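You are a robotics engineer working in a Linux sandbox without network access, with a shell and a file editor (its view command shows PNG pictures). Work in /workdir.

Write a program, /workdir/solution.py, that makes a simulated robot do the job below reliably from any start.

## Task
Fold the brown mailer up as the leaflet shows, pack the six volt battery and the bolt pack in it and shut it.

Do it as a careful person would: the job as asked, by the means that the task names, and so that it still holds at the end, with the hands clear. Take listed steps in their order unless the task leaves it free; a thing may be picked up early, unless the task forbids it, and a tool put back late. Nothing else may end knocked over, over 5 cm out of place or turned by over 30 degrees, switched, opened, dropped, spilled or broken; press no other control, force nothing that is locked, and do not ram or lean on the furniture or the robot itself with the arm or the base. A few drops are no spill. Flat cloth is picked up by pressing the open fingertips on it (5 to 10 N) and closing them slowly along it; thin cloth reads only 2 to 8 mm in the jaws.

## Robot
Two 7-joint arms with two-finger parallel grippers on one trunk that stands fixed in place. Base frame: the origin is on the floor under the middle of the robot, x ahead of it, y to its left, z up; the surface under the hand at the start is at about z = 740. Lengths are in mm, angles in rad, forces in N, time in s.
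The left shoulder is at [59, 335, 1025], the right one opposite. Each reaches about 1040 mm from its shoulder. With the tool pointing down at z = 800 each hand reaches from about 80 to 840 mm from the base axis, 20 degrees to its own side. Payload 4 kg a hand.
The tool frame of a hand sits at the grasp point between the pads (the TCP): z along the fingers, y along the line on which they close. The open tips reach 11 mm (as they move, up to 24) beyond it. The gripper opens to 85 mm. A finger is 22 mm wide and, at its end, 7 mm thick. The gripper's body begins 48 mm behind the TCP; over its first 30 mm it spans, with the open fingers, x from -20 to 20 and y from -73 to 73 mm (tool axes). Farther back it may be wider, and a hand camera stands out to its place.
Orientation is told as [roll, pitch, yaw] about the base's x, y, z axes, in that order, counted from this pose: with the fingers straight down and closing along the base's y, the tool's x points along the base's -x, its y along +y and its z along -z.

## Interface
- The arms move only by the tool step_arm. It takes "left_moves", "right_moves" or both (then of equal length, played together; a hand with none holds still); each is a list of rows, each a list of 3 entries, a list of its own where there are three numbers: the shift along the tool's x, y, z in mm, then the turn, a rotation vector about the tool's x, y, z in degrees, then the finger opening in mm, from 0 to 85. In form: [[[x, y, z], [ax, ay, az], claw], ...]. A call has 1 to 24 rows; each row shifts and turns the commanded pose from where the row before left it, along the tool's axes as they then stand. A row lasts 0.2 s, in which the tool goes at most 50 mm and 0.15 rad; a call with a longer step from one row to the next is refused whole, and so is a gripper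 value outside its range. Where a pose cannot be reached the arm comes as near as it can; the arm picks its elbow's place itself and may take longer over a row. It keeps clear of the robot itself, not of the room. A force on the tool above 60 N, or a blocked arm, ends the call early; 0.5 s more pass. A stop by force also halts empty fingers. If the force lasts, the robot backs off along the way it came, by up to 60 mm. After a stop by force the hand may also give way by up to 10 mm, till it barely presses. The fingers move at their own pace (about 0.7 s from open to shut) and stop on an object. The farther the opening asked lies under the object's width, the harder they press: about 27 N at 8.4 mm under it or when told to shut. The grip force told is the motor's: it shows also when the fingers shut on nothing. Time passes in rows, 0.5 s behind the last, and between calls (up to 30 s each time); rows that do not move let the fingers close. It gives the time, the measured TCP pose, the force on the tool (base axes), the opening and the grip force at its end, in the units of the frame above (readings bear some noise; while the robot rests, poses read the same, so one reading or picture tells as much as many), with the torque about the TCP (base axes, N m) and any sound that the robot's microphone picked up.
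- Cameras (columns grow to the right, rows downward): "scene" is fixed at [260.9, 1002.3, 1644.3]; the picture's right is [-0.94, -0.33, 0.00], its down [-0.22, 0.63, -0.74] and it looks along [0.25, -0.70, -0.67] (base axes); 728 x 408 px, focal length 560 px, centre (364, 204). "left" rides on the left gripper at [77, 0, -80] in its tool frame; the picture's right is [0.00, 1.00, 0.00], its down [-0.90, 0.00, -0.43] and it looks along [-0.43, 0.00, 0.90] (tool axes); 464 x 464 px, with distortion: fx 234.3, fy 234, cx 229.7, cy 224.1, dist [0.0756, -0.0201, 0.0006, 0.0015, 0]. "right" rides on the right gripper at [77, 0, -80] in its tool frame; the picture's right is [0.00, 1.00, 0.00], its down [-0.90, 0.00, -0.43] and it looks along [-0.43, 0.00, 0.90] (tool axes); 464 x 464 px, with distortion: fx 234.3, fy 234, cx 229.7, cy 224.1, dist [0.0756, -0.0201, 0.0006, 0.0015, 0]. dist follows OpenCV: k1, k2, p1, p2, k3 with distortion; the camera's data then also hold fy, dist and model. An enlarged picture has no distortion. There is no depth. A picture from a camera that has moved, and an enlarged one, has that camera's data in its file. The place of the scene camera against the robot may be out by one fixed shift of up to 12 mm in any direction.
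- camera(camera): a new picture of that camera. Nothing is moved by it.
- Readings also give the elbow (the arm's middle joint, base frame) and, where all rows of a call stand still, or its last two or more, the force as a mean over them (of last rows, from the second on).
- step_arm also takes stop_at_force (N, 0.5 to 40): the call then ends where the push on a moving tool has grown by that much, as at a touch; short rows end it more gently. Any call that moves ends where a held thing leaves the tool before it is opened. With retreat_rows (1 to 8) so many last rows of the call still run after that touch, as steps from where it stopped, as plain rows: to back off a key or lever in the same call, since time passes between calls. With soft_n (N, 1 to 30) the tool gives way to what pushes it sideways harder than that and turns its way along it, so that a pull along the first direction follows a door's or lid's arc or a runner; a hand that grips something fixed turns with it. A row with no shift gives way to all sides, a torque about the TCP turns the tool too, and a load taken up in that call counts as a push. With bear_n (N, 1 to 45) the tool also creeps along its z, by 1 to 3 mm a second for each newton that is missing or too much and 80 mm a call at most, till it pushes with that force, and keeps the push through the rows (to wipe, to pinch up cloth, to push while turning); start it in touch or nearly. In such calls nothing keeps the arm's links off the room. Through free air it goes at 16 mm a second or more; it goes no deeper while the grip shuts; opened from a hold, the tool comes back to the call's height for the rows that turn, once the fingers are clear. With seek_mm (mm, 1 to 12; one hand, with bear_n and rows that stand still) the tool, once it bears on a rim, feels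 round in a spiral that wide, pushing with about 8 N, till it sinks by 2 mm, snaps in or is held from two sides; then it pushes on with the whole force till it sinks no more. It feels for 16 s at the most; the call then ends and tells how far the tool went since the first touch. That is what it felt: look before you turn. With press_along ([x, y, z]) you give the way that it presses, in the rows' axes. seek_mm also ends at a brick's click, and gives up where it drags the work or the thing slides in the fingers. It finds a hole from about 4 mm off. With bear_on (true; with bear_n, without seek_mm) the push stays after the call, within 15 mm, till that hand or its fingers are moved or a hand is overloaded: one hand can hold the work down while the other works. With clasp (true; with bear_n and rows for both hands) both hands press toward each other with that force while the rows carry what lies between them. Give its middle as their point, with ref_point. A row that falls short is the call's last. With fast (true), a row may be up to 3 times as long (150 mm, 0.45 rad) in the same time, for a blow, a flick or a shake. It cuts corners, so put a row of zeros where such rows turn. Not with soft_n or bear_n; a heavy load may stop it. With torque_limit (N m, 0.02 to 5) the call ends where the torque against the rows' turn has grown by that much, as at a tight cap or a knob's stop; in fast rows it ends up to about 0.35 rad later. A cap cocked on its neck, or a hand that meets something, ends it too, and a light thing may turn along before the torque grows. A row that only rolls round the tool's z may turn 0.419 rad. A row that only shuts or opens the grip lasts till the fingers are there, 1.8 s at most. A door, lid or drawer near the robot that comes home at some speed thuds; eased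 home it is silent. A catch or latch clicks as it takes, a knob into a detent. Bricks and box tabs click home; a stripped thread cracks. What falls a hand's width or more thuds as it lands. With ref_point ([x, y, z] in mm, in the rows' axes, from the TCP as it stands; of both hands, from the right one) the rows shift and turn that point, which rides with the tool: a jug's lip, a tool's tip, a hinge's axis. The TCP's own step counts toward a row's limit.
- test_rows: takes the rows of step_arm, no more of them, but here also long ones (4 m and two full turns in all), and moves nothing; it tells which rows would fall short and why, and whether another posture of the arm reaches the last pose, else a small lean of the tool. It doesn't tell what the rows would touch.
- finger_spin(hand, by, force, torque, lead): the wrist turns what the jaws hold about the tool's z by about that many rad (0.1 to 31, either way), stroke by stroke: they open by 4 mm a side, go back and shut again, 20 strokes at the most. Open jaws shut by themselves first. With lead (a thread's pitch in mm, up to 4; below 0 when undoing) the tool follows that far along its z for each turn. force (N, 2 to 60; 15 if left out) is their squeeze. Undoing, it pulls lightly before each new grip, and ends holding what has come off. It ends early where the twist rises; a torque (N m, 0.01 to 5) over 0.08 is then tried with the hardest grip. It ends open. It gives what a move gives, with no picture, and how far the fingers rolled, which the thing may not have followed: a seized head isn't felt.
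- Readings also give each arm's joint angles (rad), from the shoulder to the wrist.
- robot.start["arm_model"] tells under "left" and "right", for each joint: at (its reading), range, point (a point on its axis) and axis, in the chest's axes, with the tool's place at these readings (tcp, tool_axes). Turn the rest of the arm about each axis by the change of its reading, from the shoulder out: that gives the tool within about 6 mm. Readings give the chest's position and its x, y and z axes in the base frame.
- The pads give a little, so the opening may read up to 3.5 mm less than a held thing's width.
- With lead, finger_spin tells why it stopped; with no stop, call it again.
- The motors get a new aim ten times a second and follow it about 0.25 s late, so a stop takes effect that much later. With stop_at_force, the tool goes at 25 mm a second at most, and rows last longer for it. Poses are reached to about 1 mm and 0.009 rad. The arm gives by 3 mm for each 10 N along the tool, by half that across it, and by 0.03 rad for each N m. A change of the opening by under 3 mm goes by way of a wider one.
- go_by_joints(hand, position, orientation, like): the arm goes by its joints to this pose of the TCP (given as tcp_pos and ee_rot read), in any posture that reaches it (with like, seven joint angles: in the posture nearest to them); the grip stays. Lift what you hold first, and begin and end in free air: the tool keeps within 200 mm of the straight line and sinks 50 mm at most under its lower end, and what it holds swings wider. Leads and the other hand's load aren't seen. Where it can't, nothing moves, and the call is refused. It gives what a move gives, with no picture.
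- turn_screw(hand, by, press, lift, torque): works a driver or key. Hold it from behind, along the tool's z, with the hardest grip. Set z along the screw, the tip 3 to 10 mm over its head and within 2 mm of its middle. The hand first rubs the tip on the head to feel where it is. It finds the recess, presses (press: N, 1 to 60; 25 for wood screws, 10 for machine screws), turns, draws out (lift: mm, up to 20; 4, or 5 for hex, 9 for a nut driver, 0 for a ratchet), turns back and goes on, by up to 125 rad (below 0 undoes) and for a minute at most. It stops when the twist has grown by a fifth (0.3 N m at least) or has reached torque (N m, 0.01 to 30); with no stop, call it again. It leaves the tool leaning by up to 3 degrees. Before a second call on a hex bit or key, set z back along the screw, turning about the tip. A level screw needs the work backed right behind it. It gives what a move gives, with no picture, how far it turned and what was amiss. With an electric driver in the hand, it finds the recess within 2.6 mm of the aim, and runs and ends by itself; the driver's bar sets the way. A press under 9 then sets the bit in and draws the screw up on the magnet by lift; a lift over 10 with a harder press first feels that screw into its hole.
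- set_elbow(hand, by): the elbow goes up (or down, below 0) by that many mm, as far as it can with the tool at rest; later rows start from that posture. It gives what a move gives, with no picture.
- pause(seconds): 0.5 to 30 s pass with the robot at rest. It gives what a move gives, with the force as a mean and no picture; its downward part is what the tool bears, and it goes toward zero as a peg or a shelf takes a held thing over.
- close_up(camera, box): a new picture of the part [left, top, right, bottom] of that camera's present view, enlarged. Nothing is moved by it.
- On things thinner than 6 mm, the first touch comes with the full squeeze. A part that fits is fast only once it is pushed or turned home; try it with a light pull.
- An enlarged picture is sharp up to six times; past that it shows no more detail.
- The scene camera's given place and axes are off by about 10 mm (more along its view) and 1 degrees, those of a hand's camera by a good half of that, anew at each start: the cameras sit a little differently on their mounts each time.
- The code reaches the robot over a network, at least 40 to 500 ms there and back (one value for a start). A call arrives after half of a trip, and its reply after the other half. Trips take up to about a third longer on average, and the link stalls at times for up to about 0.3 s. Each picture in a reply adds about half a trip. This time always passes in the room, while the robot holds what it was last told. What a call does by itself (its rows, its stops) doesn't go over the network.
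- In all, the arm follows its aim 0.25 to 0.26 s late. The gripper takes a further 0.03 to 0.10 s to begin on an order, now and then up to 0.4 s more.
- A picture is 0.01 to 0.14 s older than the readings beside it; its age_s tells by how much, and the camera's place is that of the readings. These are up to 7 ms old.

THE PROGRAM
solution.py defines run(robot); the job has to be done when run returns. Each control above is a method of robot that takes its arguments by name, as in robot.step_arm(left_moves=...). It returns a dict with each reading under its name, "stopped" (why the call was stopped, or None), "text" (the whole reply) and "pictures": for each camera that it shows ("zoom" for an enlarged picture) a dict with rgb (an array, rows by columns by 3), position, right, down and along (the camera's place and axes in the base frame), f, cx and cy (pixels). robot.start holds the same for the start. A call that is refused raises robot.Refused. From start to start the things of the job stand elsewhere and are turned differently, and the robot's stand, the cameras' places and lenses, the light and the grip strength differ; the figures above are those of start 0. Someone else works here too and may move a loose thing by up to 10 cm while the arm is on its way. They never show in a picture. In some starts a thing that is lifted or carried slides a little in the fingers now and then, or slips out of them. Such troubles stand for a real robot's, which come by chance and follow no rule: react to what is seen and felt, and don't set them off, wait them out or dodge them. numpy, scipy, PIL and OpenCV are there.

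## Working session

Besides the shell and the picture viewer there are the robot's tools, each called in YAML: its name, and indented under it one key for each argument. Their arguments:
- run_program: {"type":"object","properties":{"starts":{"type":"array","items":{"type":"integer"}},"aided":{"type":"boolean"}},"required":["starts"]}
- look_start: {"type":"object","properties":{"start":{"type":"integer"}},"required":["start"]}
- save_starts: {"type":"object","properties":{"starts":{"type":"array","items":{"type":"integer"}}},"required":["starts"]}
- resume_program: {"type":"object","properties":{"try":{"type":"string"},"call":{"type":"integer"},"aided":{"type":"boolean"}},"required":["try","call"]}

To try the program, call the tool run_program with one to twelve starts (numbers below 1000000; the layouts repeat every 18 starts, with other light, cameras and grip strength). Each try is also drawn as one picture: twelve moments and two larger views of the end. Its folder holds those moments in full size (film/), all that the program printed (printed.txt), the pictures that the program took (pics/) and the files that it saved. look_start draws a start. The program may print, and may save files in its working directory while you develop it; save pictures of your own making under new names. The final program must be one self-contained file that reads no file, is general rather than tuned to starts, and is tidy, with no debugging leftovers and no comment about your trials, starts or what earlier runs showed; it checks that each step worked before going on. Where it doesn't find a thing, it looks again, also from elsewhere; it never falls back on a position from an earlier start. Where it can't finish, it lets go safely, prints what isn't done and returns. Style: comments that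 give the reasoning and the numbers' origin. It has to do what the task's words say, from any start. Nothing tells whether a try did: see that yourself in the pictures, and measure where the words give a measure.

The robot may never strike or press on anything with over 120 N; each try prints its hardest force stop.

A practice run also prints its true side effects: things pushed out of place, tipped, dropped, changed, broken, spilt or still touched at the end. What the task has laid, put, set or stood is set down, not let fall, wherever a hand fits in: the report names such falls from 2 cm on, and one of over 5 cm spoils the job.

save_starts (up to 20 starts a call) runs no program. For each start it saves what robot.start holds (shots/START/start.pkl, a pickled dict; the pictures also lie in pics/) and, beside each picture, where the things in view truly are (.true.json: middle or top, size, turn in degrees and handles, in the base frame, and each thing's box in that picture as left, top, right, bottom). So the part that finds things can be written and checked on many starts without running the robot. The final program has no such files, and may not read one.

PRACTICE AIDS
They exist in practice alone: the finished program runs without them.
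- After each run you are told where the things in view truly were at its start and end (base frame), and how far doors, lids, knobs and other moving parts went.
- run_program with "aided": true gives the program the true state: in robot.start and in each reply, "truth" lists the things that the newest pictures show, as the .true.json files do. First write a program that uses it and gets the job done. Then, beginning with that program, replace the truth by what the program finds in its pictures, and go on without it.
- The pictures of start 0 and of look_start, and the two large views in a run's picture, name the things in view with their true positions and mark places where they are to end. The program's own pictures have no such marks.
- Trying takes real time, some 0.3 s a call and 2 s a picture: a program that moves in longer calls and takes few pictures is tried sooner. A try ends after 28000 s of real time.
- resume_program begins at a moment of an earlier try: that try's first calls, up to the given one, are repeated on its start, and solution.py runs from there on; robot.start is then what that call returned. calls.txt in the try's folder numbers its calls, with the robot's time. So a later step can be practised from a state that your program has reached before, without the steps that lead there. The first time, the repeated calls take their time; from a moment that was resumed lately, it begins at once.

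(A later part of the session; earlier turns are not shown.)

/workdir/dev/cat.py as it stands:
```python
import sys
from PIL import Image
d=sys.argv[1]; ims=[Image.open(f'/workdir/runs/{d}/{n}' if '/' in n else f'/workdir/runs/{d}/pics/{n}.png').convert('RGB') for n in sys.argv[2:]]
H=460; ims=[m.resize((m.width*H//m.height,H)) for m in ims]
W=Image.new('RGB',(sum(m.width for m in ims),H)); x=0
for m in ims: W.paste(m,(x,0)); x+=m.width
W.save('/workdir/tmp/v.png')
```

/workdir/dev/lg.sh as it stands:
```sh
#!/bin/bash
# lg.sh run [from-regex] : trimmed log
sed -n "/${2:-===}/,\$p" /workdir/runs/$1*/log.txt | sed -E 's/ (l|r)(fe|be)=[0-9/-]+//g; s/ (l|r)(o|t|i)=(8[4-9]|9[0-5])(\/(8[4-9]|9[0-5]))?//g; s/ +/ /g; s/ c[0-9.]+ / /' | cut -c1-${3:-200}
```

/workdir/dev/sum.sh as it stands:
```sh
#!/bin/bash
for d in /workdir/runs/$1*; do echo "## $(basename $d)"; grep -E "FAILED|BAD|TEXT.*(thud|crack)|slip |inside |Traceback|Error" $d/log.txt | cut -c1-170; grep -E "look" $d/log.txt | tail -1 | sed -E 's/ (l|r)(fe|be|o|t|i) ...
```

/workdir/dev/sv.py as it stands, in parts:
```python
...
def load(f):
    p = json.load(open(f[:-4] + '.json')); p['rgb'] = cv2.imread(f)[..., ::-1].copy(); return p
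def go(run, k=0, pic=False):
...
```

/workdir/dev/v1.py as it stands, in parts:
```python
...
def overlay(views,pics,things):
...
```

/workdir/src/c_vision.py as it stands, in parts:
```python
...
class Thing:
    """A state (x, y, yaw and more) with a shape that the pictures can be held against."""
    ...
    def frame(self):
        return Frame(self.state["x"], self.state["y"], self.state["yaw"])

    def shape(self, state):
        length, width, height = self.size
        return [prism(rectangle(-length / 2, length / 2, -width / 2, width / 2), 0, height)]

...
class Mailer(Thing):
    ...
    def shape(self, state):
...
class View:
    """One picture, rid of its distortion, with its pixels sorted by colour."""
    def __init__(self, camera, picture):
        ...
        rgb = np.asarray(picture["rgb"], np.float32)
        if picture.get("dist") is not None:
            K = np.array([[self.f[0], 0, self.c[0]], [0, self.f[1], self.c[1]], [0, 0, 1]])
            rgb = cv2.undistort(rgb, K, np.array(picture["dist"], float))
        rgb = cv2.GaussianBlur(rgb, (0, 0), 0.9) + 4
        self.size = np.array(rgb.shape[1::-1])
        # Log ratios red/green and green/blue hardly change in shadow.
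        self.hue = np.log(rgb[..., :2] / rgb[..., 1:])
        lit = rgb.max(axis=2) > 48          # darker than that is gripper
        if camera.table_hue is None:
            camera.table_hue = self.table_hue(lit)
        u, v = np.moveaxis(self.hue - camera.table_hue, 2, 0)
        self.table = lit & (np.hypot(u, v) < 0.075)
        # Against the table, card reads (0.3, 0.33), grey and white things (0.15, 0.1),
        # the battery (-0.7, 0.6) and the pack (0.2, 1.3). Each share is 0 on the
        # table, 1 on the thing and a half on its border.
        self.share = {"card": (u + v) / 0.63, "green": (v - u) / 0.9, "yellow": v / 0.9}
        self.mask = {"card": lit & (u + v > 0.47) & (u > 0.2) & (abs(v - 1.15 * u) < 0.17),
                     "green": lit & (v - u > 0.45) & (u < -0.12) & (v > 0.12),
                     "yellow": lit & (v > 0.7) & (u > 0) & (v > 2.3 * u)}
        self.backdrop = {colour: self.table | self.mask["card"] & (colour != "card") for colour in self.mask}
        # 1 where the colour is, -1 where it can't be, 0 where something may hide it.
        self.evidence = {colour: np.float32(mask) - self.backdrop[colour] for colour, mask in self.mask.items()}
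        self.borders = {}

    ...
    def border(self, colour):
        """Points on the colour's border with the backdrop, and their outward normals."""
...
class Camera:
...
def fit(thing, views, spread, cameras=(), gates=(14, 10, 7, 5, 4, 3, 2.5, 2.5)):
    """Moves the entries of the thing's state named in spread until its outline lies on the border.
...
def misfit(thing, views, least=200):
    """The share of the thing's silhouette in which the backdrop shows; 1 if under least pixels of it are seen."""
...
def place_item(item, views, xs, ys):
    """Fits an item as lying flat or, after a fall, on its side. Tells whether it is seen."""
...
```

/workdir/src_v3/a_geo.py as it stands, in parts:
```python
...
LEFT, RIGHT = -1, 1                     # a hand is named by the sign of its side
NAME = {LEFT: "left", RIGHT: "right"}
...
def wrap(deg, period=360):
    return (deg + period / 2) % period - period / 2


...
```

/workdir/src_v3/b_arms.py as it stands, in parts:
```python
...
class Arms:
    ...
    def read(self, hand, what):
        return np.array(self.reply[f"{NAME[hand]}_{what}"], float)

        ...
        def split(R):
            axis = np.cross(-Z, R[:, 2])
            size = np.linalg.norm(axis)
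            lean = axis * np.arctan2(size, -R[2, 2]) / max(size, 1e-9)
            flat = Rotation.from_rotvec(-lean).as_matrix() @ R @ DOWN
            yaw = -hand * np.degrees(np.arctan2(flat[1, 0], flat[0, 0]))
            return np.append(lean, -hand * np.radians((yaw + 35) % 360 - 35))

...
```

run_program:
  starts: [120,127,128,133]

```text
start 120: the program ran to its end; ended at 1044 s after 556 calls; force stops 0; side effects: none; picture: runs/053_start120/film.png
truly, at the start (base frame, mm): brown mailer middle [428.0, 70.0, 741.0], turned -70.0 degrees; six volt battery middle [514.0, 437.0, 752.0], turned -26.0 degrees; brown mailer inside top [431.0, 71.0, 743.0], turned -70.0 degrees; bolt pack middle [583.0, -198.0, 749.0], turned 75.0 degrees; brown mailer right inner wall middle [497.0, -119.0, 741.0], turned to 0.0 degrees (shut 90.0, open 0.0); brown mailer right wall top middle [485.0, -85.0, 741.0], turned to 0.0 degrees (shut 90.0, open 0.0); brown mailer right outer wall middle [472.0, -50.0, 741.0], turned to -0.0 degrees (shut 90.0, open 0.0); brown mailer right front ear middle [386.0, -67.0, 741.0], turned to -0.0 degrees (shut 90.0, open 0.0); brown mailer right back ear middle [548.0, -7.0, 741.0], turned to 0.0 degrees (shut 90.0, open 0.0); brown mailer left lid wing middle [554.0, 230.0, 741.0], turned to 0.0 degrees (shut 90.0, open 0.0); brown mailer left back ear middle [470.0, 206.0, 741.0], turned to 0.0 degrees (shut 90.0, open 0.0); brown mailer front wall middle [345.0, 40.0, 741.0], turned to 0.0 degrees (shut 90.0, open 0.0); brown mailer left inner wall middle [358.0, 259.0, 741.0], turned to 0.0 degrees (shut 90.0, open 0.0); brown mailer left wall top middle [371.0, 225.0, 741.0], turned to 0.0 degrees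 (shut 90.0, open 0.0); brown mailer left outer wall middle [384.0, 189.0, 741.0], turned to -0.0 degrees (shut 90.0, open 0.0); brown mailer back wall middle [510.0, 100.0, 741.0], turned to -0.0 degrees (shut 90.0, open 0.0)
truly, at the end (base frame, mm): brown mailer middle [490.0, -2.0, 741.0], turned -86.0 degrees; brown mailer left wall top middle [484.0, 88.0, 810.0], turned to 89.8 degrees (shut 90.0, open 0.0); brown mailer right wall top middle [496.0, -92.0, 810.0], turned to 86.8 degrees (shut 90.0, open 0.0); brown mailer left outer wall middle [484.0, 91.0, 776.0], turned to 89.6 degrees (shut 90.0, open 0.0); brown mailer right outer wall middle [497.0, -95.0, 776.0], turned to 89.6 degrees (shut 90.0, open 0.0); brown mailer left inner wall middle [485.0, 84.0, 776.0], turned to 89.6 degrees (shut 90.0, open 0.0); brown mailer right inner wall middle [496.0, -88.0, 776.0], turned to 92.6 degrees (shut 90.0, open 0.0); brown mailer left lid wing middle [487.0, 79.0, 782.0], turned to 92.8 degrees (shut 90.0, open 0.0); brown mailer left front ear middle [453.0, 86.0, 775.0], turned to 89.5 degrees (shut 90.0, open 0.0); brown mailer lid middle [491.0, -2.0, 807.0], turned to 91.3 degrees (shut 90.0, open 0.0); brown mailer back wall middle [544.0, 2.0, 776.0], turned to 91.1 degrees (shut 90.0, open 0.0); brown mailer tuck flap middle [439.0, -5.0, 775.0], turned to 88.3 degrees (shut 90.0, open 0.0); brown mailer front wall middle [436.0, -6.0, 775.0], turned to 88.4 degrees (shut 90.0, open 0.0); leaflet middle [863.0, 39.0, 873.0], turned -104.0 degrees
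truly, parts that move: brown mailer right inner wall turns from 90 (shut) to 0 (open) degrees: 0 at the start, 0 to 109.7 on the way, 92.6 at the end; brown mailer right wall top turns from 90 (shut) to 0 (open) degrees: 0 at the start, 0 to 93.5 on the way, 86.8 at the end; brown mailer right outer wall turns from 90 (shut) to 0 (open) degrees: -0 at the start, -0.1 to 90.4 on the way, 89.6 at the end; brown mailer right front ear turns from 90 (shut) to 0 (open) degrees: -0 at the start, -21.7 to 156.1 on the way, 89.9 at the end; brown mailer right back ear turns from 90 (shut) to 0 (open) degrees: 0 at the start, -33.2 to 156.2 on the way, 89.9 at the end; brown mailer left lid wing turns from 90 (shut) to 0 (open) degrees: 0 at the start, 0 to 160.6 on the way, 92.8 at the end; brown mailer left back ear turns from 90 (shut) to 0 (open) degrees: 0 at the start, -33.2 to 161.3 on the way, 89.5 at the end; brown mailer front wall turns from 90 (shut) to 0 (open) degrees: 0 at the start, 0 to 144.4 on the way, 88.4 at the end
packing the bolt pack: the bolt pack does not lie well in the box
packing the bolt pack: the bolt pack could not be gripped
packing the bolt pack: the bolt pack could not be gripped
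The mailer is folded, packed and shut.

start 127: the program ran to its end; ended at 717 s after 428 calls; force stops 0; side effects: none; picture: runs/053_start127/film.png
truly, at the start (base frame, mm): brown mailer middle [454.0, -105.0, 741.0], turned -161.0 degrees; six volt battery middle [381.0, 178.0, 752.0], turned 3.0 degrees; brown mailer inside top [455.0, -108.0, 743.0], turned -161.0 degrees; bolt pack middle [555.0, -489.0, 749.0], turned 43.0 degrees; brown mailer tuck flap middle [539.0, -347.0, 741.0], turned to -0.0 degrees (shut 90.0, open 0.0); brown mailer lid middle [512.0, -269.0, 741.0], turned to -0.0 degrees (shut 90.0, open 0.0); brown mailer right lid wing middle [410.0, -304.0, 741.0], turned to 0.0 degrees (shut 90.0, open 0.0); brown mailer left front ear middle [533.0, 15.0, 741.0], turned to -0.0 degrees (shut 90.0, open 0.0); brown mailer left lid wing middle [613.0, -234.0, 741.0], turned to 0.0 degrees (shut 90.0, open 0.0); brown mailer front wall middle [425.0, -22.0, 741.0], turned to 0.0 degrees (shut 90.0, open 0.0); brown mailer back wall middle [483.0, -188.0, 741.0], turned to -0.0 degrees (shut 90.0, open 0.0); brown mailer left outer wall middle [574.0, -63.0, 741.0], turned to -0.0 degrees (shut 90.0, open 0.0); brown mailer right front ear middle [318.0, -60.0, 741.0], turned to -0.0 degrees (shut 90.0, open 0.0); brown mailer right back ear middle [375.0, -224.0, 741.0], turned to 0.0 degrees (shut 90.0, open 0.0); brown mailer left wall top middle [610.0, -50.0, 741.0], turned to 0.0 degrees (shut 90.0, open 0.0); brown mailer left back ear middle [590.0, -149.0, 741.0], turned to 0.0 degrees (shut 90.0, open 0.0)
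truly, at the end (base frame, mm): brown mailer middle [494.0, -8.0, 741.0], turned -89.0 degrees; brown mailer left wall top middle [492.0, 82.0, 809.0], turned to 91.7 degrees (shut 90.0, open 0.0); brown mailer right wall top middle [496.0, -99.0, 809.0], turned to 90.9 degrees (shut 90.0, open 0.0); brown mailer left outer wall middle [492.0, 85.0, 776.0], turned to 89.6 degrees (shut 90.0, open 0.0); brown mailer right outer wall middle [496.0, -102.0, 776.0], turned to 89.6 degrees (shut 90.0, open 0.0); brown mailer left inner wall middle [492.0, 78.0, 776.0], turned to 87.7 degrees (shut 90.0, open 0.0); brown mailer right inner wall middle [495.0, -95.0, 776.0], turned to 88.5 degrees (shut 90.0, open 0.0); brown mailer right lid wing middle [497.0, -89.0, 782.0], turned to 92.7 degrees (shut 90.0, open 0.0); brown mailer lid middle [494.0, -8.0, 807.0], turned to 91.4 degrees (shut 90.0, open 0.0); brown mailer back wall middle [547.0, -7.0, 776.0], turned to 91.1 degrees (shut 90.0, open 0.0); brown mailer tuck flap middle [442.0, -9.0, 774.0], turned to 88.3 degrees (shut 90.0, open 0.0); brown mailer front wall middle [439.0, -10.0, 775.0], turned to 89.1 degrees (shut 90.0, open 0.0); leaflet middle [875.0, -90.0, 873.0], turned -86.0 degrees; sticky notes middle [900.0, 340.0, 745.0], turned -99.0 degrees
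truly, parts that move: brown mailer tuck flap turns from 90 (shut) to 0 (open) degrees: -0 at the start, -0 to 115.1 on the way, 88.3 at the end; brown mailer lid turns from 90 (shut) to 0 (open) degrees: -0 at the start, -4.8 to 91.4 on the way, 91.4 at the end; brown mailer right lid wing turns from 90 (shut) to 0 (open) degrees: 0 at the start, 0 to 162.1 on the way, 92.7 at the end; brown mailer left front ear turns from 90 (shut) to 0 (open) degrees: -0 at the start, -25.3 to 156 on the way, 89.5 at the end; brown mailer left lid wing turns from 90 (shut) to 0 (open) degrees: 0 at the start, 0 to 158 on the way, 92.1 at the end; brown mailer front wall turns from 90 (shut) to 0 (open) degrees: 0 at the start, 0 to 145.7 on the way, 89.1 at the end; brown mailer back wall turns from 90 (shut) to 0 (open) degrees: -0 at the start, -0.3 to 149.7 on the way, 91.1 at the end; brown mailer left outer wall turns from 90 (shut) to 0 (open) degrees: -0 at the start, -2.8 to 90.4 on the way, 89.6 at the end
The mailer is folded, packed and shut.

start 128: the program ran to its end; ended at 714 s after 439 calls; force stops 0; side effects: none; picture: runs/053_start128/film.png
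truly, at the start (base frame, mm): brown mailer middle [553.0, -25.0, 741.0], turned -150.0 degrees; six volt battery middle [577.0, 260.0, 752.0], turned 119.0 degrees; brown mailer inside top [554.0, -29.0, 743.0], turned -150.0 degrees; bolt pack middle [510.0, -361.0, 749.0], turned -67.0 degrees; brown mailer right lid wing middle [546.0, -230.0, 741.0], turned to 0.0 degrees (shut 90.0, open 0.0); brown mailer right back ear middle [497.0, -157.0, 741.0], turned to 0.0 degrees (shut 90.0, open 0.0); brown mailer left front ear middle [608.0, 106.0, 741.0], turned to -0.0 degrees (shut 90.0, open 0.0); brown mailer front wall middle [509.0, 51.0, 741.0], turned to 0.0 degrees (shut 90.0, open 0.0); brown mailer right inner wall middle [377.0, -126.0, 741.0], turned to 0.0 degrees (shut 90.0, open 0.0); brown mailer right wall top middle [409.0, -107.0, 741.0], turned to 0.0 degrees (shut 90.0, open 0.0); brown mailer right outer wall middle [442.0, -89.0, 741.0], turned to -0.0 degrees (shut 90.0, open 0.0); brown mailer lid middle [639.0, -177.0, 741.0], turned to -0.0 degrees (shut 90.0, open 0.0); brown mailer back wall middle [596.0, -102.0, 741.0], turned to -0.0 degrees (shut 90.0, open 0.0); brown mailer tuck flap middle [680.0, -249.0, 741.0], turned to -0.0 degrees (shut 90.0, open 0.0); brown mailer right front ear middle [411.0, -7.0, 741.0], turned to -0.0 degrees (shut 90.0, open 0.0); brown mailer left outer wall middle [663.0, 38.0, 741.0], turned to -0.0 degrees (shut 90.0, open 0.0)
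truly, at the end (base frame, mm): brown mailer middle [493.0, -10.0, 741.0], turned -89.0 degrees; brown mailer right wall top middle [494.0, -100.0, 810.0], turned to 90.3 degrees (shut 90.0, open 0.0); brown mailer left wall top middle [492.0, 81.0, 809.0], turned to 90.8 degrees (shut 90.0, open 0.0); brown mailer right outer wall middle [494.0, -103.0, 776.0], turned to 89.6 degrees (shut 90.0, open 0.0); brown mailer left outer wall middle [492.0, 84.0, 776.0], turned to 89.6 degrees (shut 90.0, open 0.0); brown mailer right front ear middle [462.0, -100.0, 775.0], turned to 89.8 degrees (shut 90.0, open 0.0); brown mailer right inner wall middle [494.0, -96.0, 776.0], turned to 89.1 degrees (shut 90.0, open 0.0); brown mailer left front ear middle [460.0, 80.0, 775.0], turned to 89.6 degrees (shut 90.0, open 0.0); brown mailer left inner wall middle [492.0, 77.0, 776.0], turned to 88.6 degrees (shut 90.0, open 0.0); brown mailer left lid wing middle [494.0, 71.0, 782.0], turned to 93.0 degrees (shut 90.0, open 0.0); brown mailer lid middle [493.0, -10.0, 807.0], turned to 91.3 degrees (shut 90.0, open 0.0); brown mailer tuck flap middle [441.0, -10.0, 775.0], turned to 88.2 degrees (shut 90.0, open 0.0); brown mailer front wall middle [437.0, -10.0, 775.0], turned to 86.7 degrees (shut 90.0, open 0.0); brown mailer back wall middle [546.0, -9.0, 776.0], turned to 91.1 degrees (shut 90.0, open 0.0); leaflet middle [907.0, 71.0, 873.0], turned -89.0 degrees
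truly, parts that move: brown mailer right lid wing turns from 90 (shut) to 0 (open) degrees: 0 at the start, 0 to 159.8 on the way, 92.9 at the end; brown mailer right back ear turns from 90 (shut) to 0 (open) degrees: 0 at the start, -35.1 to 154.9 on the way, 89.5 at the end; brown mailer left front ear turns from 90 (shut) to 0 (open) degrees: -0 at the start, -26.6 to 158.6 on the way, 89.6 at the end; brown mailer front wall turns from 90 (shut) to 0 (open) degrees: 0 at the start, 0 to 146.1 on the way, 86.7 at the end; brown mailer right inner wall turns from 90 (shut) to 0 (open) degrees: 0 at the start, 0 to 99.3 on the way, 89.1 at the end; brown mailer right wall top turns from 90 (shut) to 0 (open) degrees: 0 at the start, 0 to 98.4 on the way, 90.3 at the end; brown mailer right outer wall turns from 90 (shut) to 0 (open) degrees: -0 at the start, -0 to 90.4 on the way, 89.6 at the end; brown mailer lid turns from 90 (shut) to 0 (open) degrees: -0 at the start, -3.5 to 91.4 on the way, 91.3 at the end
The mailer is folded, packed and shut.

start 133: the program ran to its end; ended at 850 s after 448 calls; force stops 0; side effects: none; picture: runs/053_start133/film.png
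truly, at the start (base frame, mm): brown mailer middle [475.0, 137.0, 741.0], turned 49.0 degrees; six volt battery middle [343.0, 402.0, 752.0], turned -35.0 degrees; brown mailer inside top [472.0, 140.0, 743.0], turned 49.0 degrees; bolt pack middle [468.0, -246.0, 749.0], turned 30.0 degrees; brown mailer left front ear middle [465.0, -6.0, 741.0], turned to -0.0 degrees (shut 90.0, open 0.0); brown mailer front wall middle [541.0, 79.0, 741.0], turned to 0.0 degrees (shut 90.0, open 0.0); brown mailer left outer wall middle [391.0, 41.0, 741.0], turned to -0.0 degrees (shut 90.0, open 0.0); brown mailer left wall top middle [367.0, 13.0, 741.0], turned to 0.0 degrees (shut 90.0, open 0.0); brown mailer left inner wall middle [343.0, -15.0, 741.0], turned to 0.0 degrees (shut 90.0, open 0.0); leaflet middle [816.0, -65.0, 873.0], turned -104.0 degrees; brown mailer right lid wing middle [414.0, 332.0, 741.0], turned to 0.0 degrees (shut 90.0, open 0.0); brown mailer right back ear middle [485.0, 280.0, 741.0], turned to 0.0 degrees (shut 90.0, open 0.0); brown mailer lid middle [344.0, 252.0, 741.0], turned to -0.0 degrees (shut 90.0, open 0.0); brown mailer right front ear middle [615.0, 166.0, 741.0], turned to -0.0 degrees (shut 90.0, open 0.0); brown mailer tuck flap middle [281.0, 306.0, 741.0], turned to -0.0 degrees (shut 90.0, open 0.0); brown mailer back wall middle [409.0, 195.0, 741.0], turned to -0.0 degrees (shut 90.0, open 0.0)
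truly, at the end (base frame, mm): brown mailer middle [492.0, -3.0, 741.0], turned -91.0 degrees; brown mailer left wall top middle [494.0, 87.0, 809.0], turned to 91.5 degrees (shut 90.0, open 0.0); brown mailer right wall top middle [491.0, -94.0, 809.0], turned to 92.6 degrees (shut 90.0, open 0.0); brown mailer left outer wall middle [494.0, 90.0, 776.0], turned to 89.6 degrees (shut 90.0, open 0.0); brown mailer right outer wall middle [490.0, -97.0, 776.0], turned to 89.6 degrees (shut 90.0, open 0.0); brown mailer left inner wall middle [494.0, 83.0, 776.0], turned to 87.9 degrees (shut 90.0, open 0.0); brown mailer right inner wall middle [491.0, -90.0, 776.0], turned to 86.8 degrees (shut 90.0, open 0.0); brown mailer left lid wing middle [495.0, 78.0, 782.0], turned to 92.1 degrees (shut 90.0, open 0.0); brown mailer right front ear middle [460.0, -93.0, 775.0], turned to 89.8 degrees (shut 90.0, open 0.0); brown mailer lid middle [492.0, -3.0, 807.0], turned to 91.3 degrees (shut 90.0, open 0.0); brown mailer tuck flap middle [441.0, -2.0, 774.0], turned to 88.3 degrees (shut 90.0, open 0.0); brown mailer front wall middle [438.0, -2.0, 775.0], turned to 88.9 degrees (shut 90.0, open 0.0); brown mailer back wall middle [546.0, -4.0, 776.0], turned to 91.1 degrees (shut 90.0, open 0.0); leaflet middle [816.0, -65.0, 873.0], turned -104.0 degrees; sticky notes middle [850.0, 490.0, 745.0], turned -99.0 degrees
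truly, parts that move: brown mailer left front ear turns from 90 (shut) to 0 (open) degrees: -0 at the start, -25 to 159.6 on the way, 89.5 at the end; brown mailer front wall turns from 90 (shut) to 0 (open) degrees: 0 at the start, 0 to 145.6 on the way, 88.9 at the end; brown mailer left outer wall turns from 90 (shut) to 0 (open) degrees: -0 at the start, -1.9 to 90.4 on the way, 89.6 at the end; brown mailer left wall top turns from 90 (shut) to 0 (open) degrees: 0 at the start, -0.9 to 98.3 on the way, 91.5 at the end; brown mailer left inner wall turns from 90 (shut) to 0 (open) degrees: 0 at the start, 0 to 107 on the way, 87.9 at the end; brown mailer right lid wing turns from 90 (shut) to 0 (open) degrees: 0 at the start, 0 to 159.3 on the way, 93.4 at the end; brown mailer right back ear turns from 90 (shut) to 0 (open) degrees: 0 at the start, -40.6 to 155.5 on the way, 89.8 at the end; brown mailer lid turns from 90 (shut) to 0 (open) degrees: -0 at the start, -3.9 to 91.4 on the way, 91.3 at the end
The mailer is folded, packed and shut.
```

```bash
cd /workdir; dev/sum.sh 053; grep -h "lid end" runs/053*/log.txt; dev/lg.sh 053_start120 '=== 10' 170 | grep -v '\] *\. \(inspect\|let_go\|watch\)' | head -50; ls runs/053_start120/inside*
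```

```text
## 053_start120
[307 586s] slip [4.2 0.7] None
[312 599s]   . lies_inside l F[ 0.1 -1.1  0. ] g85.5 tip[-20.1  37.3 262.6] 
[317 602s] look lies_inside mf0.000 c0.2 [477.5  -2.  -87.7] F=89 B=85 lfe=92 lbe=98 lo=90 lt=90 li=90 rfe=91 rbe=93 ro=90 rt=90 ri=90
[317 602s] inside True (97, 49, 24) [-25.6   3.7   0. ] -89 mf0.00 None
[330 616s] slip [1.8 0.2] None
[335 629s]   . lies_inside r F[-1.  -0.2 -0.1] g85.4 tip[ 22.9  38.  260.5] 
[340 632s] look lies_inside mf0.000 c0.3 [477.5  -1.9 -87.6] F=89 B=85 lfe=92 lbe=97 lo=90 lt=90 li=90 rfe=91 rbe=93 ro=90 rt=90 ri=90
[340 632s] inside False (66, 40, 18) [197.  -11.5   0. ] -90 mf1.00 None
[340 632s] FAILED packing the bolt pack Failed('the bolt pack does not lie well in the box') 
[392 738s] FAILED packing the bolt pack Failed('the bolt pack could not be gripped') 
[397 746s]   . lies_inside r F[0.7 0.  0.8] g85.2 tip[ 26.7  39.6 261.5] 
[402 749s] look lies_inside mf0.000 c0.2 [477.6  -1.8 -87.7] F=89 B=85 lfe=92 lbe=97 lo=90 lt=90 li=90 rfe=91 rbe=93 ro=90 rt=90 ri=90
[402 749s] inside False (66, 18, 40) [39.2  2.3  0. ] 89 mf0.07 None
[450 848s] FAILED packing the bolt pack Failed('the bolt pack could not be gripped') 
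[455 856s]   . lies_inside r F[0.1 0.  0.6] g84.9 tip[ 25.   43.7 257.5] 
[460 859s] look lies_inside mf0.000 c0.2 [477.6  -1.9 -87.6] F=89 B=85 lfe=92 lbe=97 lo=90 lt=90 li=90 rfe=91 rbe=93 ro=90 rt=90 ri=90
[460 859s] inside True (66, 40, 18) [40.4  1.1  0. ] -88 mf0.08 None
[556 1043s] look inspect mf0.000 c0.4 [490.4  -2.8 -86. ] F=89 B=91 lid=88 tuck=88 lw=98 rw=95
## 053_start127
[298 502s] slip [2.1 1.6] None
[303 515s]   . lies_inside l F[ 0.3 -0.6 -0.1] g85.1 tip[-23.1  39.6 261.8] 
[308 517s] look lies_inside mf0.000 c0.2 [477.5  -9.7 -88.3] F=87 B=86 lfe=92 lbe=92 lo=90 lt=90 li=90 rfe=91 rbe=94 ro=90 rt=90 ri=90
[308 517s] inside True (97, 49, 24) [-22.3   2.8   0. ] 90 mf0.00 None
[321 536s] slip [-3.3 -1.8] None
[326 548s]   . lies_inside r F[-0.2  0.5 -0.5] g84.6 tip[ 25.6  38.8 261.4] 
[331 550s] look lies_inside mf0.000 c0.2 [477.5  -9.6 -88.4] F=87 B=86 lfe=92 lbe=92 lo=90 lt=90 li=90 rfe=91 rbe=94 ro=90 rt=90 ri=90
[331 550s] inside True (66, 40, 18) [37.6 12.1  0. ] -89 mf0.01 None
[428 717s] look inspect mf0.000 c0.4 [494.9  -8.5 -89. ] F=88 B=91 lid=87 tuck=89 lw=95 rw=95
## 053_start128
[309 505s] slip [-0.9  1.7] None
[314 516s]   . lies_inside l F[-0.2  0.   0.6] g85.4 tip[-23.1  38.7 258.4] 
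[319 518s] look lies_inside mf0.000 c0.2 [480.7  -8.8 -89.5] F=87 B=86 lfe=92 lbe=93 lo=90 lt=90 li=90 rfe=91 rbe=92 ro=90 rt=90 ri=90
[319 518s] inside True (97, 49, 24) [-20.7   2.5   0. ] 90 mf0.01 None
[332 532s] slip [ 1.9 -0.4] None
[337 544s]   . lies_inside r F[-0.2  0.3 -0.6] g84.9 tip[ 22.6  40.  260.7] 
[342 546s] look lies_inside mf0.000 c0.3 [480.8  -8.9 -89.6] F=87 B=86 lfe=92 lbe=93 lo=90 lt=90 li=90 rfe=91 rbe=92 ro=90 rt=90 ri=90
[342 546s] inside True (66, 40, 18) [35.8 11.7  0. ] -89 mf0.01 None
[439 714s] look inspect mf0.000 c0.5 [493.4  -9.8 -89.6] F=86 B=91 lid=91 tuck=90 lw=99 rw=97
## 053_start133
[319 616s] slip [ 1.9 -1.6] None
[324 630s]   . lies_inside l F[-1.1 -1.4 -0.9] g85.1 tip[-24.7  40.3 262.9] 
[329 633s] look lies_inside mf0.000 c0.2 [478.8  -1.3 -91.1] F=89 B=85 lfe=92 lbe=95 lo=91 lt=90 li=90 rfe=93 rbe=94 ro=90 rt=90 ri=90
[329 633s] inside True (97, 49, 24) [-26.8   3.6   0. ] -89 mf0.00 None
[342 649s] slip [1.6 0.1] None
[347 662s]   . lies_inside r F[ 0.5 -1.1 -1.2] g85.1 tip[ 24.6  40.9 260. ] 
[352 665s] look lies_inside mf0.000 c0.3 [478.8  -1.3 -91.1] F=89 B=85 lfe=92 lbe=95 lo=91 lt=90 li=90 rfe=93 rbe=94 ro=90 rt=90 ri=90
[352 665s] inside True (66, 40, 18) [38.5  9.7  0. ] 89 mf0.05 None
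[448 848s] look inspect mf0.000 c0.3 [492.7  -3.4 -91. ] F=90 B=91 lid=88 tuck=89 lw=97 rw=98
[94 174s] lid end 135
[83 138s] lid end 138
[95 140s] lid end 141
[107 198s] lid end 97
[317 602s] === 10 packing the bolt pack
[318 605s] . pick r F[0.6 0.3 0.4] g85.1 tip[425.9 83.2 137.6] 
[319 606s] . pick r F[-0.1 0.5 0.5] g85.1 tip[422.3 81.8 73.9] 
[320 606s] find bolt pack (66, 40, 18) [ 585.6 -427.3 159.9] None
[321 608s] . pick r F[-0.1 -0.2 -0.5] g68.4 tip[428.2 85.4 50. ] 
[322 610s] . pick r F[ 1. -0.5 0.3] g68.4 tip[429.4 88.9 13.4] 
[323 612s] . grip r F[-0.4 -0.2 0.2] g39.9 tip[429.9 89.9 7.9] 
[324 613s] . pack r F[-0.3 -0.2 -0.6] g39.9 tip[430.4 90. 19.5] 
[325 615s] . pack r F[ 0.1 -1. -0.3] g39.9 tip[216.9 4.2 21.5] 
[326 616s] . pack r F[-0.5 0.7 0.7] g39.9 tip[196.3 -13.1 102.2] 
[329 616s] look pack mf0.000 [477.2 -1.9 -87.6] F=89 B=85
[330 616s] slip [1.8 0.2] None
[331 620s] . pack r F[-0.4 1. -0.5] g39.9 tip[44.1 0.5 82.7] 
[332 624s] STOP pack in row 4 (right hand): the force on the tool changed by as much as was asked; the 
[332 624s] . pack r F[-0.6 -0.9 1.6] g39.9 tip[43.5 3.9 15.3] 
[333 625s] . grip r F[ 0.8 -0.4 -0.2] g47.3 tip[43.3 3.9 16.4] 
[334 627s] . pack r F[ 0.2 0.2 -0.1] g47.3 tip[ 12.7 -13.5 140.6] 
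[335 629s] . lies_inside r F[-1. -0.2 -0.1] g85.4 tip[ 22.9 38. 260.5] 
[340 632s] look lies_inside mf0.000 [477.5 -1.9 -87.6] F=89 B=85
[340 632s] inside False (66, 40, 18) [197. -11.5 0. ] -90 mf1.00 None
[340 632s] FAILED packing the bolt pack Failed('the bolt pack does not lie well in the box') 
[344 634s] look inspect mf0.000 [477.6 -1.9 -87.6] F=89 B=85
[345 642s] . pick r F[-0.3 0.2 0.8] g85.1 tip[199. -2.3 142.7] 
[346 643s] . pick r F[-1.2 0. 0.3] g85.1 tip[192.9 -1.7 73.3] 
[348 646s] . find r F[ 0.8 0.6 -0.4] g85.1 tip[197.7 -2.9 268.9] 
[349 652s] . find r F[-0.5 0.2 -0.2] g85.1 tip[293.9 -41. 348.9] 
[352 652s] find bolt pack (66, 18, 40) [487.6 -41.1 1.5] None
[353 660s] . pick r F[-0.5 -0.1 0.4] g85.1 tip[ 40.8 24.5 180.8] 
[354 661s] . pick r F[ 1.2 -1.6 21.2] g85.1 tip[ 37.7 29.4 125.2] 
[356 663s] . find r F[-0.4 -0.6 -0.3] g85.1 tip[ 37.7 22.5 265.6] 
[357 668s] . find r F[ 0.1 -0.9 1.2] g85.1 tip[298.2 -39.4 353.3] 
[360 668s] find bolt pack (66, 18, 40) [481.1 -40.5 1.4] None
[361 676s] . pick r F[-0.3 -0.9 -0.4] g85.1 tip[ 39.8 15.6 181.1] 
[362 678s] . pick r F[1.2 0.4 8.5] g85.1 tip[ 39.8 20.1 114.8] 
[364 680s] . find r F[-0.7 -0.1 0.1] g85.1 tip[ 41.8 15.8 268.3] 
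[365 685s] . find r F[-0.4 0. 0.2] g85.1 tip[293.5 -35.6 348.5] 
[368 685s] find bolt pack (66, 18, 40) [481.7 -41. 1.1] None
[369 694s] . pick r F[-0.8 -0.3 0.2] g85.1 tip[ 40.5 17.7 184.9] 
[370 695s] . pick r F[ 0.9 -0.3 6.2] g85.1 tip[ 39. 18.8 115.1] 
[372 698s] . find r F[ 0.8 -0.2 -0.3] g85.1 tip[ 39.5 16.1 263.7] 
[373 703s] . find r F[ 0.4 0.3 -0.3] g85.1 tip[297. -39.5 351.1] 
[376 703s] find bolt pack (66, 18, 40) [481.4 -40.5 0.9] None
[377 711s] . pick r F[0.4 0.3 1. ] g85.1 tip[ 38.8 18.9 181.6] 
[378 712s] . pick r F[1.4 0.4 7.1] g85.1 tip[ 40. 19.6 114.7] 
[380 714s] . find r F[ 0.4 -0.5 0.8] g85.1 tip[ 43.3 14.9 266.3] 
[381 720s] . find r F[ 0.2 0.9 -0.4] g85.1 tip[292.5 -37.1 350.7] 
[384 720s] find bolt pack (66, 18, 40) [481.6 -41.4 1.1] None
[385 728s] . pick r F[ 0.1 0.4 -0.5] g85.1 tip[ 41.4 15.9 182.7] 
[386 729s] . pick r F[2. 1.2 7.8] g85.1 tip[ 41.4 20.8 114.5] 
[388 732s] . find r F[-0.3 -0.2 -0.1] g85.1 tip[ 40.4 17.5 264.5] 
runs/053_start120/inside317.jpg
runs/053_start120/inside340.jpg
runs/053_start120/inside402.jpg
runs/053_start120/inside460.jpg
```

```bash
cd /workdir; python3 dev/cat.py 053_start120 ./inside340.jpg ./inside402.jpg ./inside460.jpg
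```

```text
(no output)
```

View /workdir/tmp/v.png

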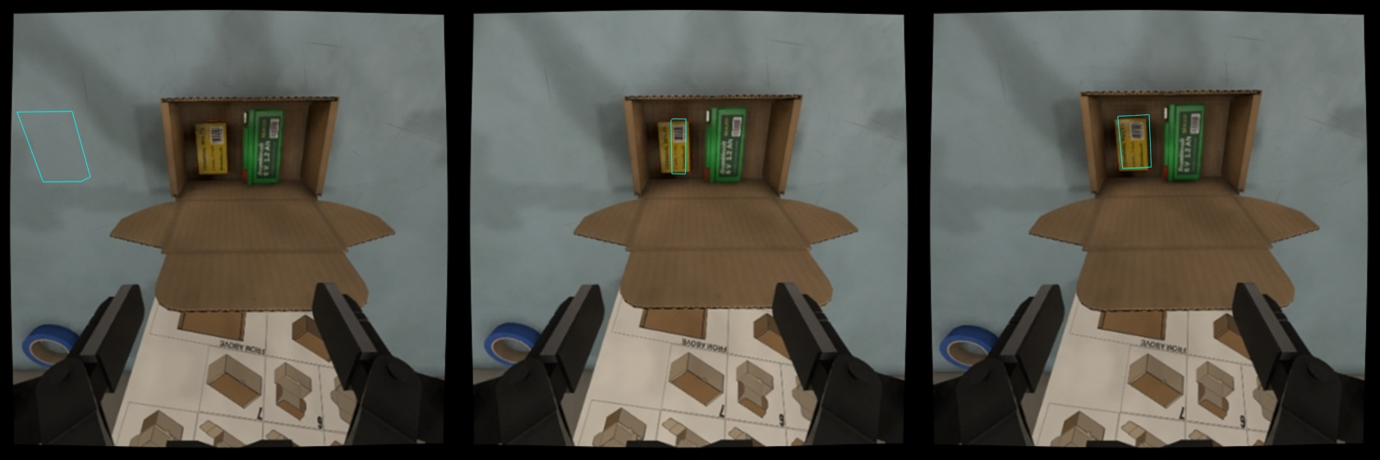

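```bash
cd /workdir; ls runs/053_start120/pics/*.png | xargs -n1 basename | awk -F_ '$1>375 && $1<425' | tr '\n' ' '; grep -n "" runs/053_start120/calls.txt | sed -n '334,340p' | tr '\n' ' '; ls runs/053_start120/pics/*.png | wc -l
```

```text
380_right.png 382_left.png 383_right.png 384_zoom.png 386_left.png 387_right.png 388_zoom.png 392_right.png 395_left.png 396_right.png 397_zoom.png 400_right.png 403_left.png 404_right.png 405_zoom.png 409_right.png 412_left.png 413_right.png 414_zoom.png 417_right.png 420_left.png 421_right.png 422_zoom.png 334:334 627.0 s step_arm 335:335 628.7 s step_arm 336:336 629.0 s camera 337:337 631.8 s step_arm 338:338 632.1 s camera 339:339 632.5 s camera 340:340 632.9 s close_up 221
```

```bash
cd /workdir; cat > tmp/f3.py <<'E'
import sys; sys.argv=['x']
exec(open('/workdir/dev/sv.py').read().split("if __name__ == '__main__':\n    for r")[0])
views,blank=go('053_start120')
cam=views[1].camera
p=load('/workdir/runs/053_start120/pics/392_right.png'); v=View(cam,p)
im=np.zeros((464,464,3),np.uint8); im[v.table]=(90,60,0); im[v.mask['card']]=(0,80,160); im[v.mask['yellow']]=(0,255,255); im[v.mask['green']]=(0,255,0)
for c in ('yellow','green'):
    for u,w in v.border(c)[0]: im[int(w+.5),int(u+.5)]=(255,0,255)
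K = np.array([[v.f[0], 0, v.c[0]], [0, v.f[1], v.c[1]], [0, 0, 1]]); o=cv2.undistort(p['rgb'],K,np.array(p['dist']))
cv2.imwrite('/workdir/tmp/v.png',np.hstack([cv2.resize(a[85:215,150:350],(800,520),interpolation=0) for a in (im,np.clip(o[...,::-1]*2.,0,255).astype('u1'))]))
h=v.hue-cam.table_hue
print(o[150,183:240:3].T); print(h[150,183:240:3].T)
print(o[105:130:2,210].T); print(h[105:130:2,210].T)
E
python3 tmp/f3.py
```

```text
053_start120 [426.  68. 290.] [427.8   69.1  290.22] [0. 0. 0. 0. 0. 0. 0.] 0.0 [-0.07  0.03] [-0.08  0.02] [-0.1   0.02]
[[ 94  92  92  90  91  91  90  92  92  94  94  88  95  95  96  95  96  97  97]
 [100 100 100  98  98  99  98 100 100 101 101  96 103 104 104 103 105 106 105]
 [ 98  96  96  95  95  96  96  97  98  99  99  94 101 101 102 101 102 104 103]]
[[ 0.01  0.   -0.    0.    0.01 -0.   -0.    0.    0.   -0.   -0.   -0.   -0.   -0.   -0.   -0.   -0.01 -0.01 -0.  ]
 [ 0.    0.01  0.01  0.01  0.01  0.01  0.    0.    0.    0.01  0.    0.    0.    0.   -0.    0.    0.01  0.    0.  ]]
[[ 81  80  79  80  81  84  88  92  94  96  96  96  95]
 [ 88  87  86  87  88  91  94  99 102 104 104 103 103]
 [ 84  83  84  84  84  88  91  96  99 101 101 101 101]]
[[-0.   -0.   -0.    0.    0.    0.01  0.01  0.    0.   -0.   -0.    0.    0.  ]
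 [ 0.02  0.02  0.01  0.01  0.02  0.01  0.01  0.01  0.01  0.01  0.01  0.    0.  ]]
```

View /workdir/tmp/v.png

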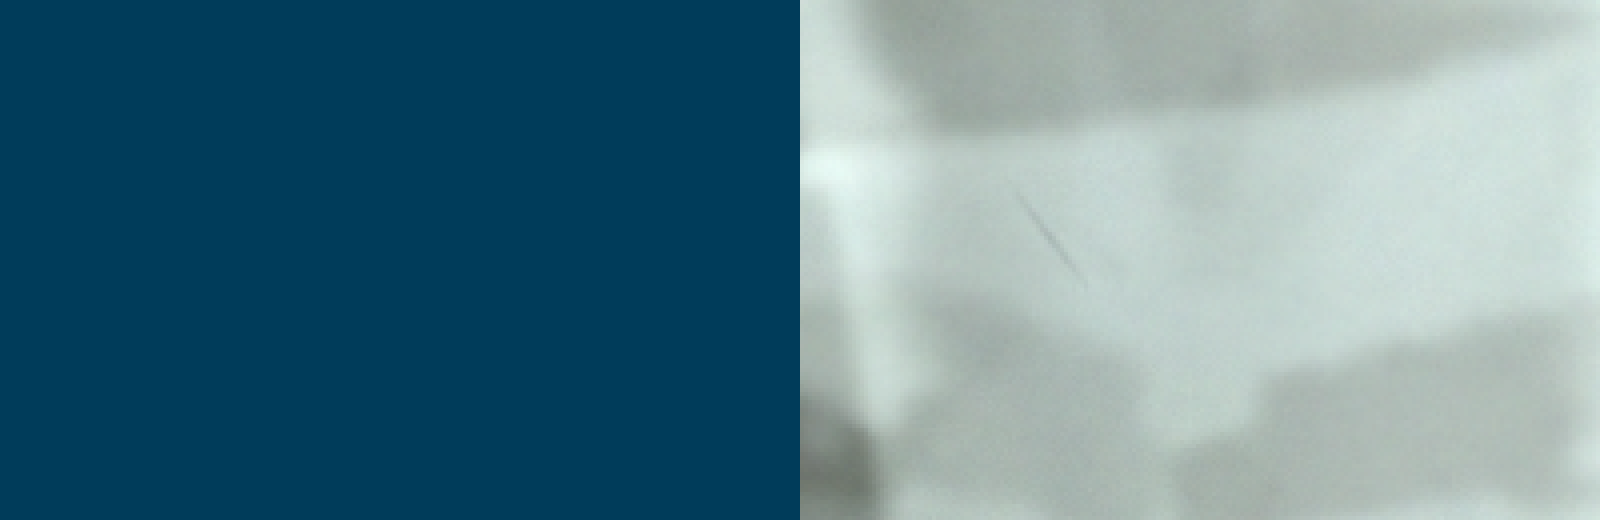

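```bash
cd /workdir; sed -i 's/392_right/380_right/' tmp/f3.py; python3 tmp/f3.py
```

```text
053_start120 [426.  68. 290.] [427.8   69.1  290.22] [0. 0. 0. 0. 0. 0. 0.] 0.0 [-0.07  0.03] [-0.08  0.02] [-0.1   0.02]
[[ 46  35  36  38  39  60 110  93  99 120 102 116 123  78 122  85  32  41  41]
 [ 32  26  26  28  29  45  87  74  78  93  78  91  97  63  96  67  22  29  30]
 [ 16  13  17  18  19  18  37  27  22  20  15  22  17   7  18  16  10  17  17]]
[[0.42 0.37 0.35 0.35 0.33 0.32 0.3  0.3  0.31 0.31 0.32 0.32 0.3  0.28 0.3  0.31 0.4  0.38 0.36]
 [0.55 0.5  0.36 0.36 0.39 0.68 0.77 0.91 1.14 1.3  1.42 1.32 1.48 1.75 1.47 1.3  0.71 0.47 0.43]]
[[46 54 56 53 53 50 50 48 43 41 87 94 91]
 [34 40 41 38 39 37 37 35 32 29 70 75 73]
 [20 26 27 24 26 24 24 22 18  9 33 33 31]]
[[0.36 0.36 0.36 0.36 0.35 0.35 0.36 0.36 0.35 0.36 0.3  0.29 0.28]
 [0.43 0.37 0.37 0.39 0.37 0.36 0.37 0.39 0.48 0.78 0.72 0.69 0.67]]
```

View /workdir/tmp/v.png

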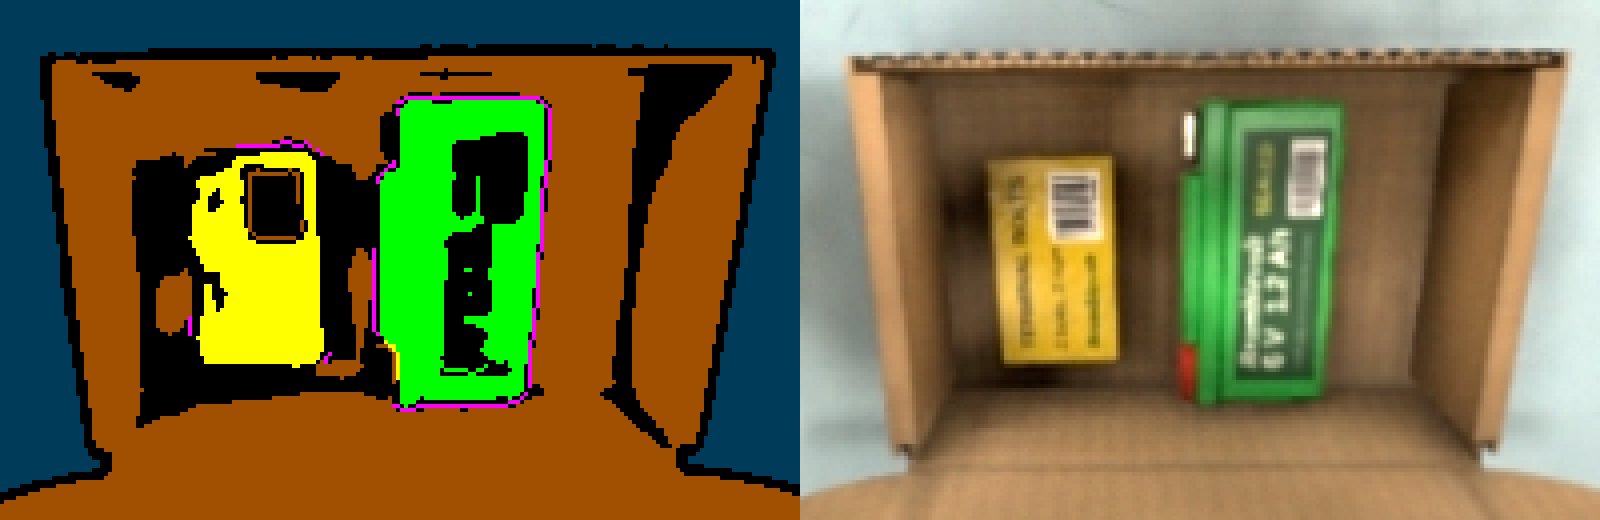

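```bash
cd /workdir; python3 - <<'E'
def sub(f,a,b):
    s=open(f).read(); assert s.count(a)==1,(f,a,s.count(a)); open(f,'w').write(s.replace(a,b))
C,J='src/c_vision.py','src/e_job.py'
sub(C,'''        lit = rgb.max(axis=2) > 48          # darker than that is gripper
''','''        # The gripper is darker than 48, but so may be the box's floor; under 24 a hue is mere grain.
        lit, dim = rgb.max(axis=2) > 48, rgb.max(axis=2) > 24
''')
sub(C,'''        self.mask = {"card": lit & (u + v > 0.47) & (u > 0.2) & (abs(v - 1.15 * u) < 0.17),
                     "green": lit & (v - u > 0.45) & (u < -0.12) & (v > 0.12),
                     "yellow": lit & (v > 0.7) & (u > 0) & (v > 2.3 * u)}
        self.backdrop = {colour: self.table | self.mask["card"] & (colour != "card") for colour in self.mask}
''','''        brown = dim & (u + v > 0.47) & (u > 0.2) & (abs(v - 1.15 * u) < 0.17)
        self.mask = {"card": lit & brown,
                     "green": dim & (v - u > 0.45) & (u < -0.12) & (v > 0.12),
                     "yellow": dim & (v > 0.65) & (u > 0) & (v > 2.1 * u)}
        self.backdrop = {colour: self.table | brown & (colour != "card") for colour in self.mask}
''')
E
cat > dev/ins.py <<'E'
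import sys; args=sys.argv[1:]; sys.argv=['x']
exec(open('/workdir/dev/sv.py').read().split("if __name__ == '__main__':\n    for r")[0])
import os
tiles=[]
for run in sorted(sum((glob.glob(f'/workdir/runs/{a}*') for a in args),[])):
    fs=sorted(glob.glob(run+'/pics/*.png')); o=''
    for h,it in ((LEFT,("battery","green",(97,49,24))),(RIGHT,("pack","yellow",(66,40,18)))):
        mine=[f for f in fs if f.endswith(NAME[h]+'.png') and '/000_' not in f]
        if not mine: continue
        cam=Camera('c',np.ones(6)); View(cam,load(mine[0]))
        for f in mine[5:]:
            p=json.load(open(f[:-4]+'.json')); q=p['position']
            if 1083<q[2]<1100 and abs(q[1])<130 and 400<q[0]<480 and p['along'][0]>0.4:
                pic=load(f); v=View(cam,pic); item=Thing(*it); item.state['z']=3
                ok=place_item(item,[v],q[0]+37+np.arange(-32,33,4),q[1]+h*25+np.arange(-64,65,4))
                u=fit(item,[v],{'x':15,'y':15,'yaw':15},gates=(2.5,))
                o+=f" | {ok} w{item.size[1]} mf{misfit(item,[v]):.2f} u{max(u.values()):.1f} yaw{wrap(item.frame.yaw,180):.0f}"
                t=overlay([v],[pic],[item])[0]; k=t.shape[0]/464; tiles.append(cv2.resize(t[int(95*k):int(205*k),int(160*k):int(310*k)],(180,132)))
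                break
    print(os.path.basename(run),o)
tiles+=[tiles[0]*0]*(-len(tiles)%8)
cv2.imwrite('/workdir/tmp/v.png',np.clip(np.vstack([np.hstack(tiles[i:i+8]) for i in range(0,len(tiles),8)])*1.4,0,255).astype('u1'))
E
python3 dev/ins.py 047 048 049 053
```

```text
047_start13  | True w49 mf0.00 u0.9 yaw1 | True w40 mf0.01 u2.4 yaw-1
047_start14  | True w49 mf0.01 u0.9 yaw1 | True w40 mf0.02 u2.6 yaw14
047_start16  | True w49 mf0.00 u1.0 yaw-2 | True w40 mf0.01 u1.8 yaw13
047_start25  | True w49 mf0.00 u1.0 yaw-0 | True w40 mf0.01 u2.1 yaw2
047_start33  | True w49 mf0.00 u0.9 yaw2 | True w40 mf0.01 u2.7 yaw5
047_start8 
048_start21  | True w49 mf0.00 u0.9 yaw2 | True w40 mf0.04 u3.2 yaw8
048_start38  | True w49 mf0.00 u0.9 yaw1 | True w40 mf0.01 u2.8 yaw-1
048_start43  | True w49 mf0.00 u1.0 yaw2 | True w40 mf0.00 u1.9 yaw-7
048_start8 
049_start108  | True w49 mf0.00 u0.9 yaw-1 | True w40 mf0.02 u2.7 yaw11
049_start109 
049_start112  | True w49 mf0.00 u0.9 yaw1 | True w40 mf0.05 u3.3 yaw8
049_start113 
049_start114  | True w49 mf0.00 u0.8 yaw2 | True w40 mf0.01 u2.2 yaw2
049_start117  | True w49 mf0.00 u0.9 yaw1 | True w40 mf0.05 u3.0 yaw-0
049_start118  | True w49 mf0.00 u0.9 yaw1 | True w40 mf0.04 u2.6 yaw-3
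049_start119  | True w49 mf0.00 u0.9 yaw2 | True w40 mf0.01 u2.6 yaw13
049_start120 
049_start125  | True w49 mf0.00 u0.9 yaw0 | False w40 mf0.01 u4.2 yaw-2
053_start120  | True w49 mf0.00 u1.0 yaw2 | True w40 mf0.05 u3.8 yaw4
053_start127  | True w49 mf0.01 u1.0 yaw2 | True w40 mf0.02 u2.4 yaw2
053_start128  | True w49 mf0.01 u0.9 yaw0 | True w40 mf0.02 u2.3 yaw17
053_start133  | True w49 mf0.00 u0.9 yaw-1 | True w40 mf0.03 u2.1 yaw10
```

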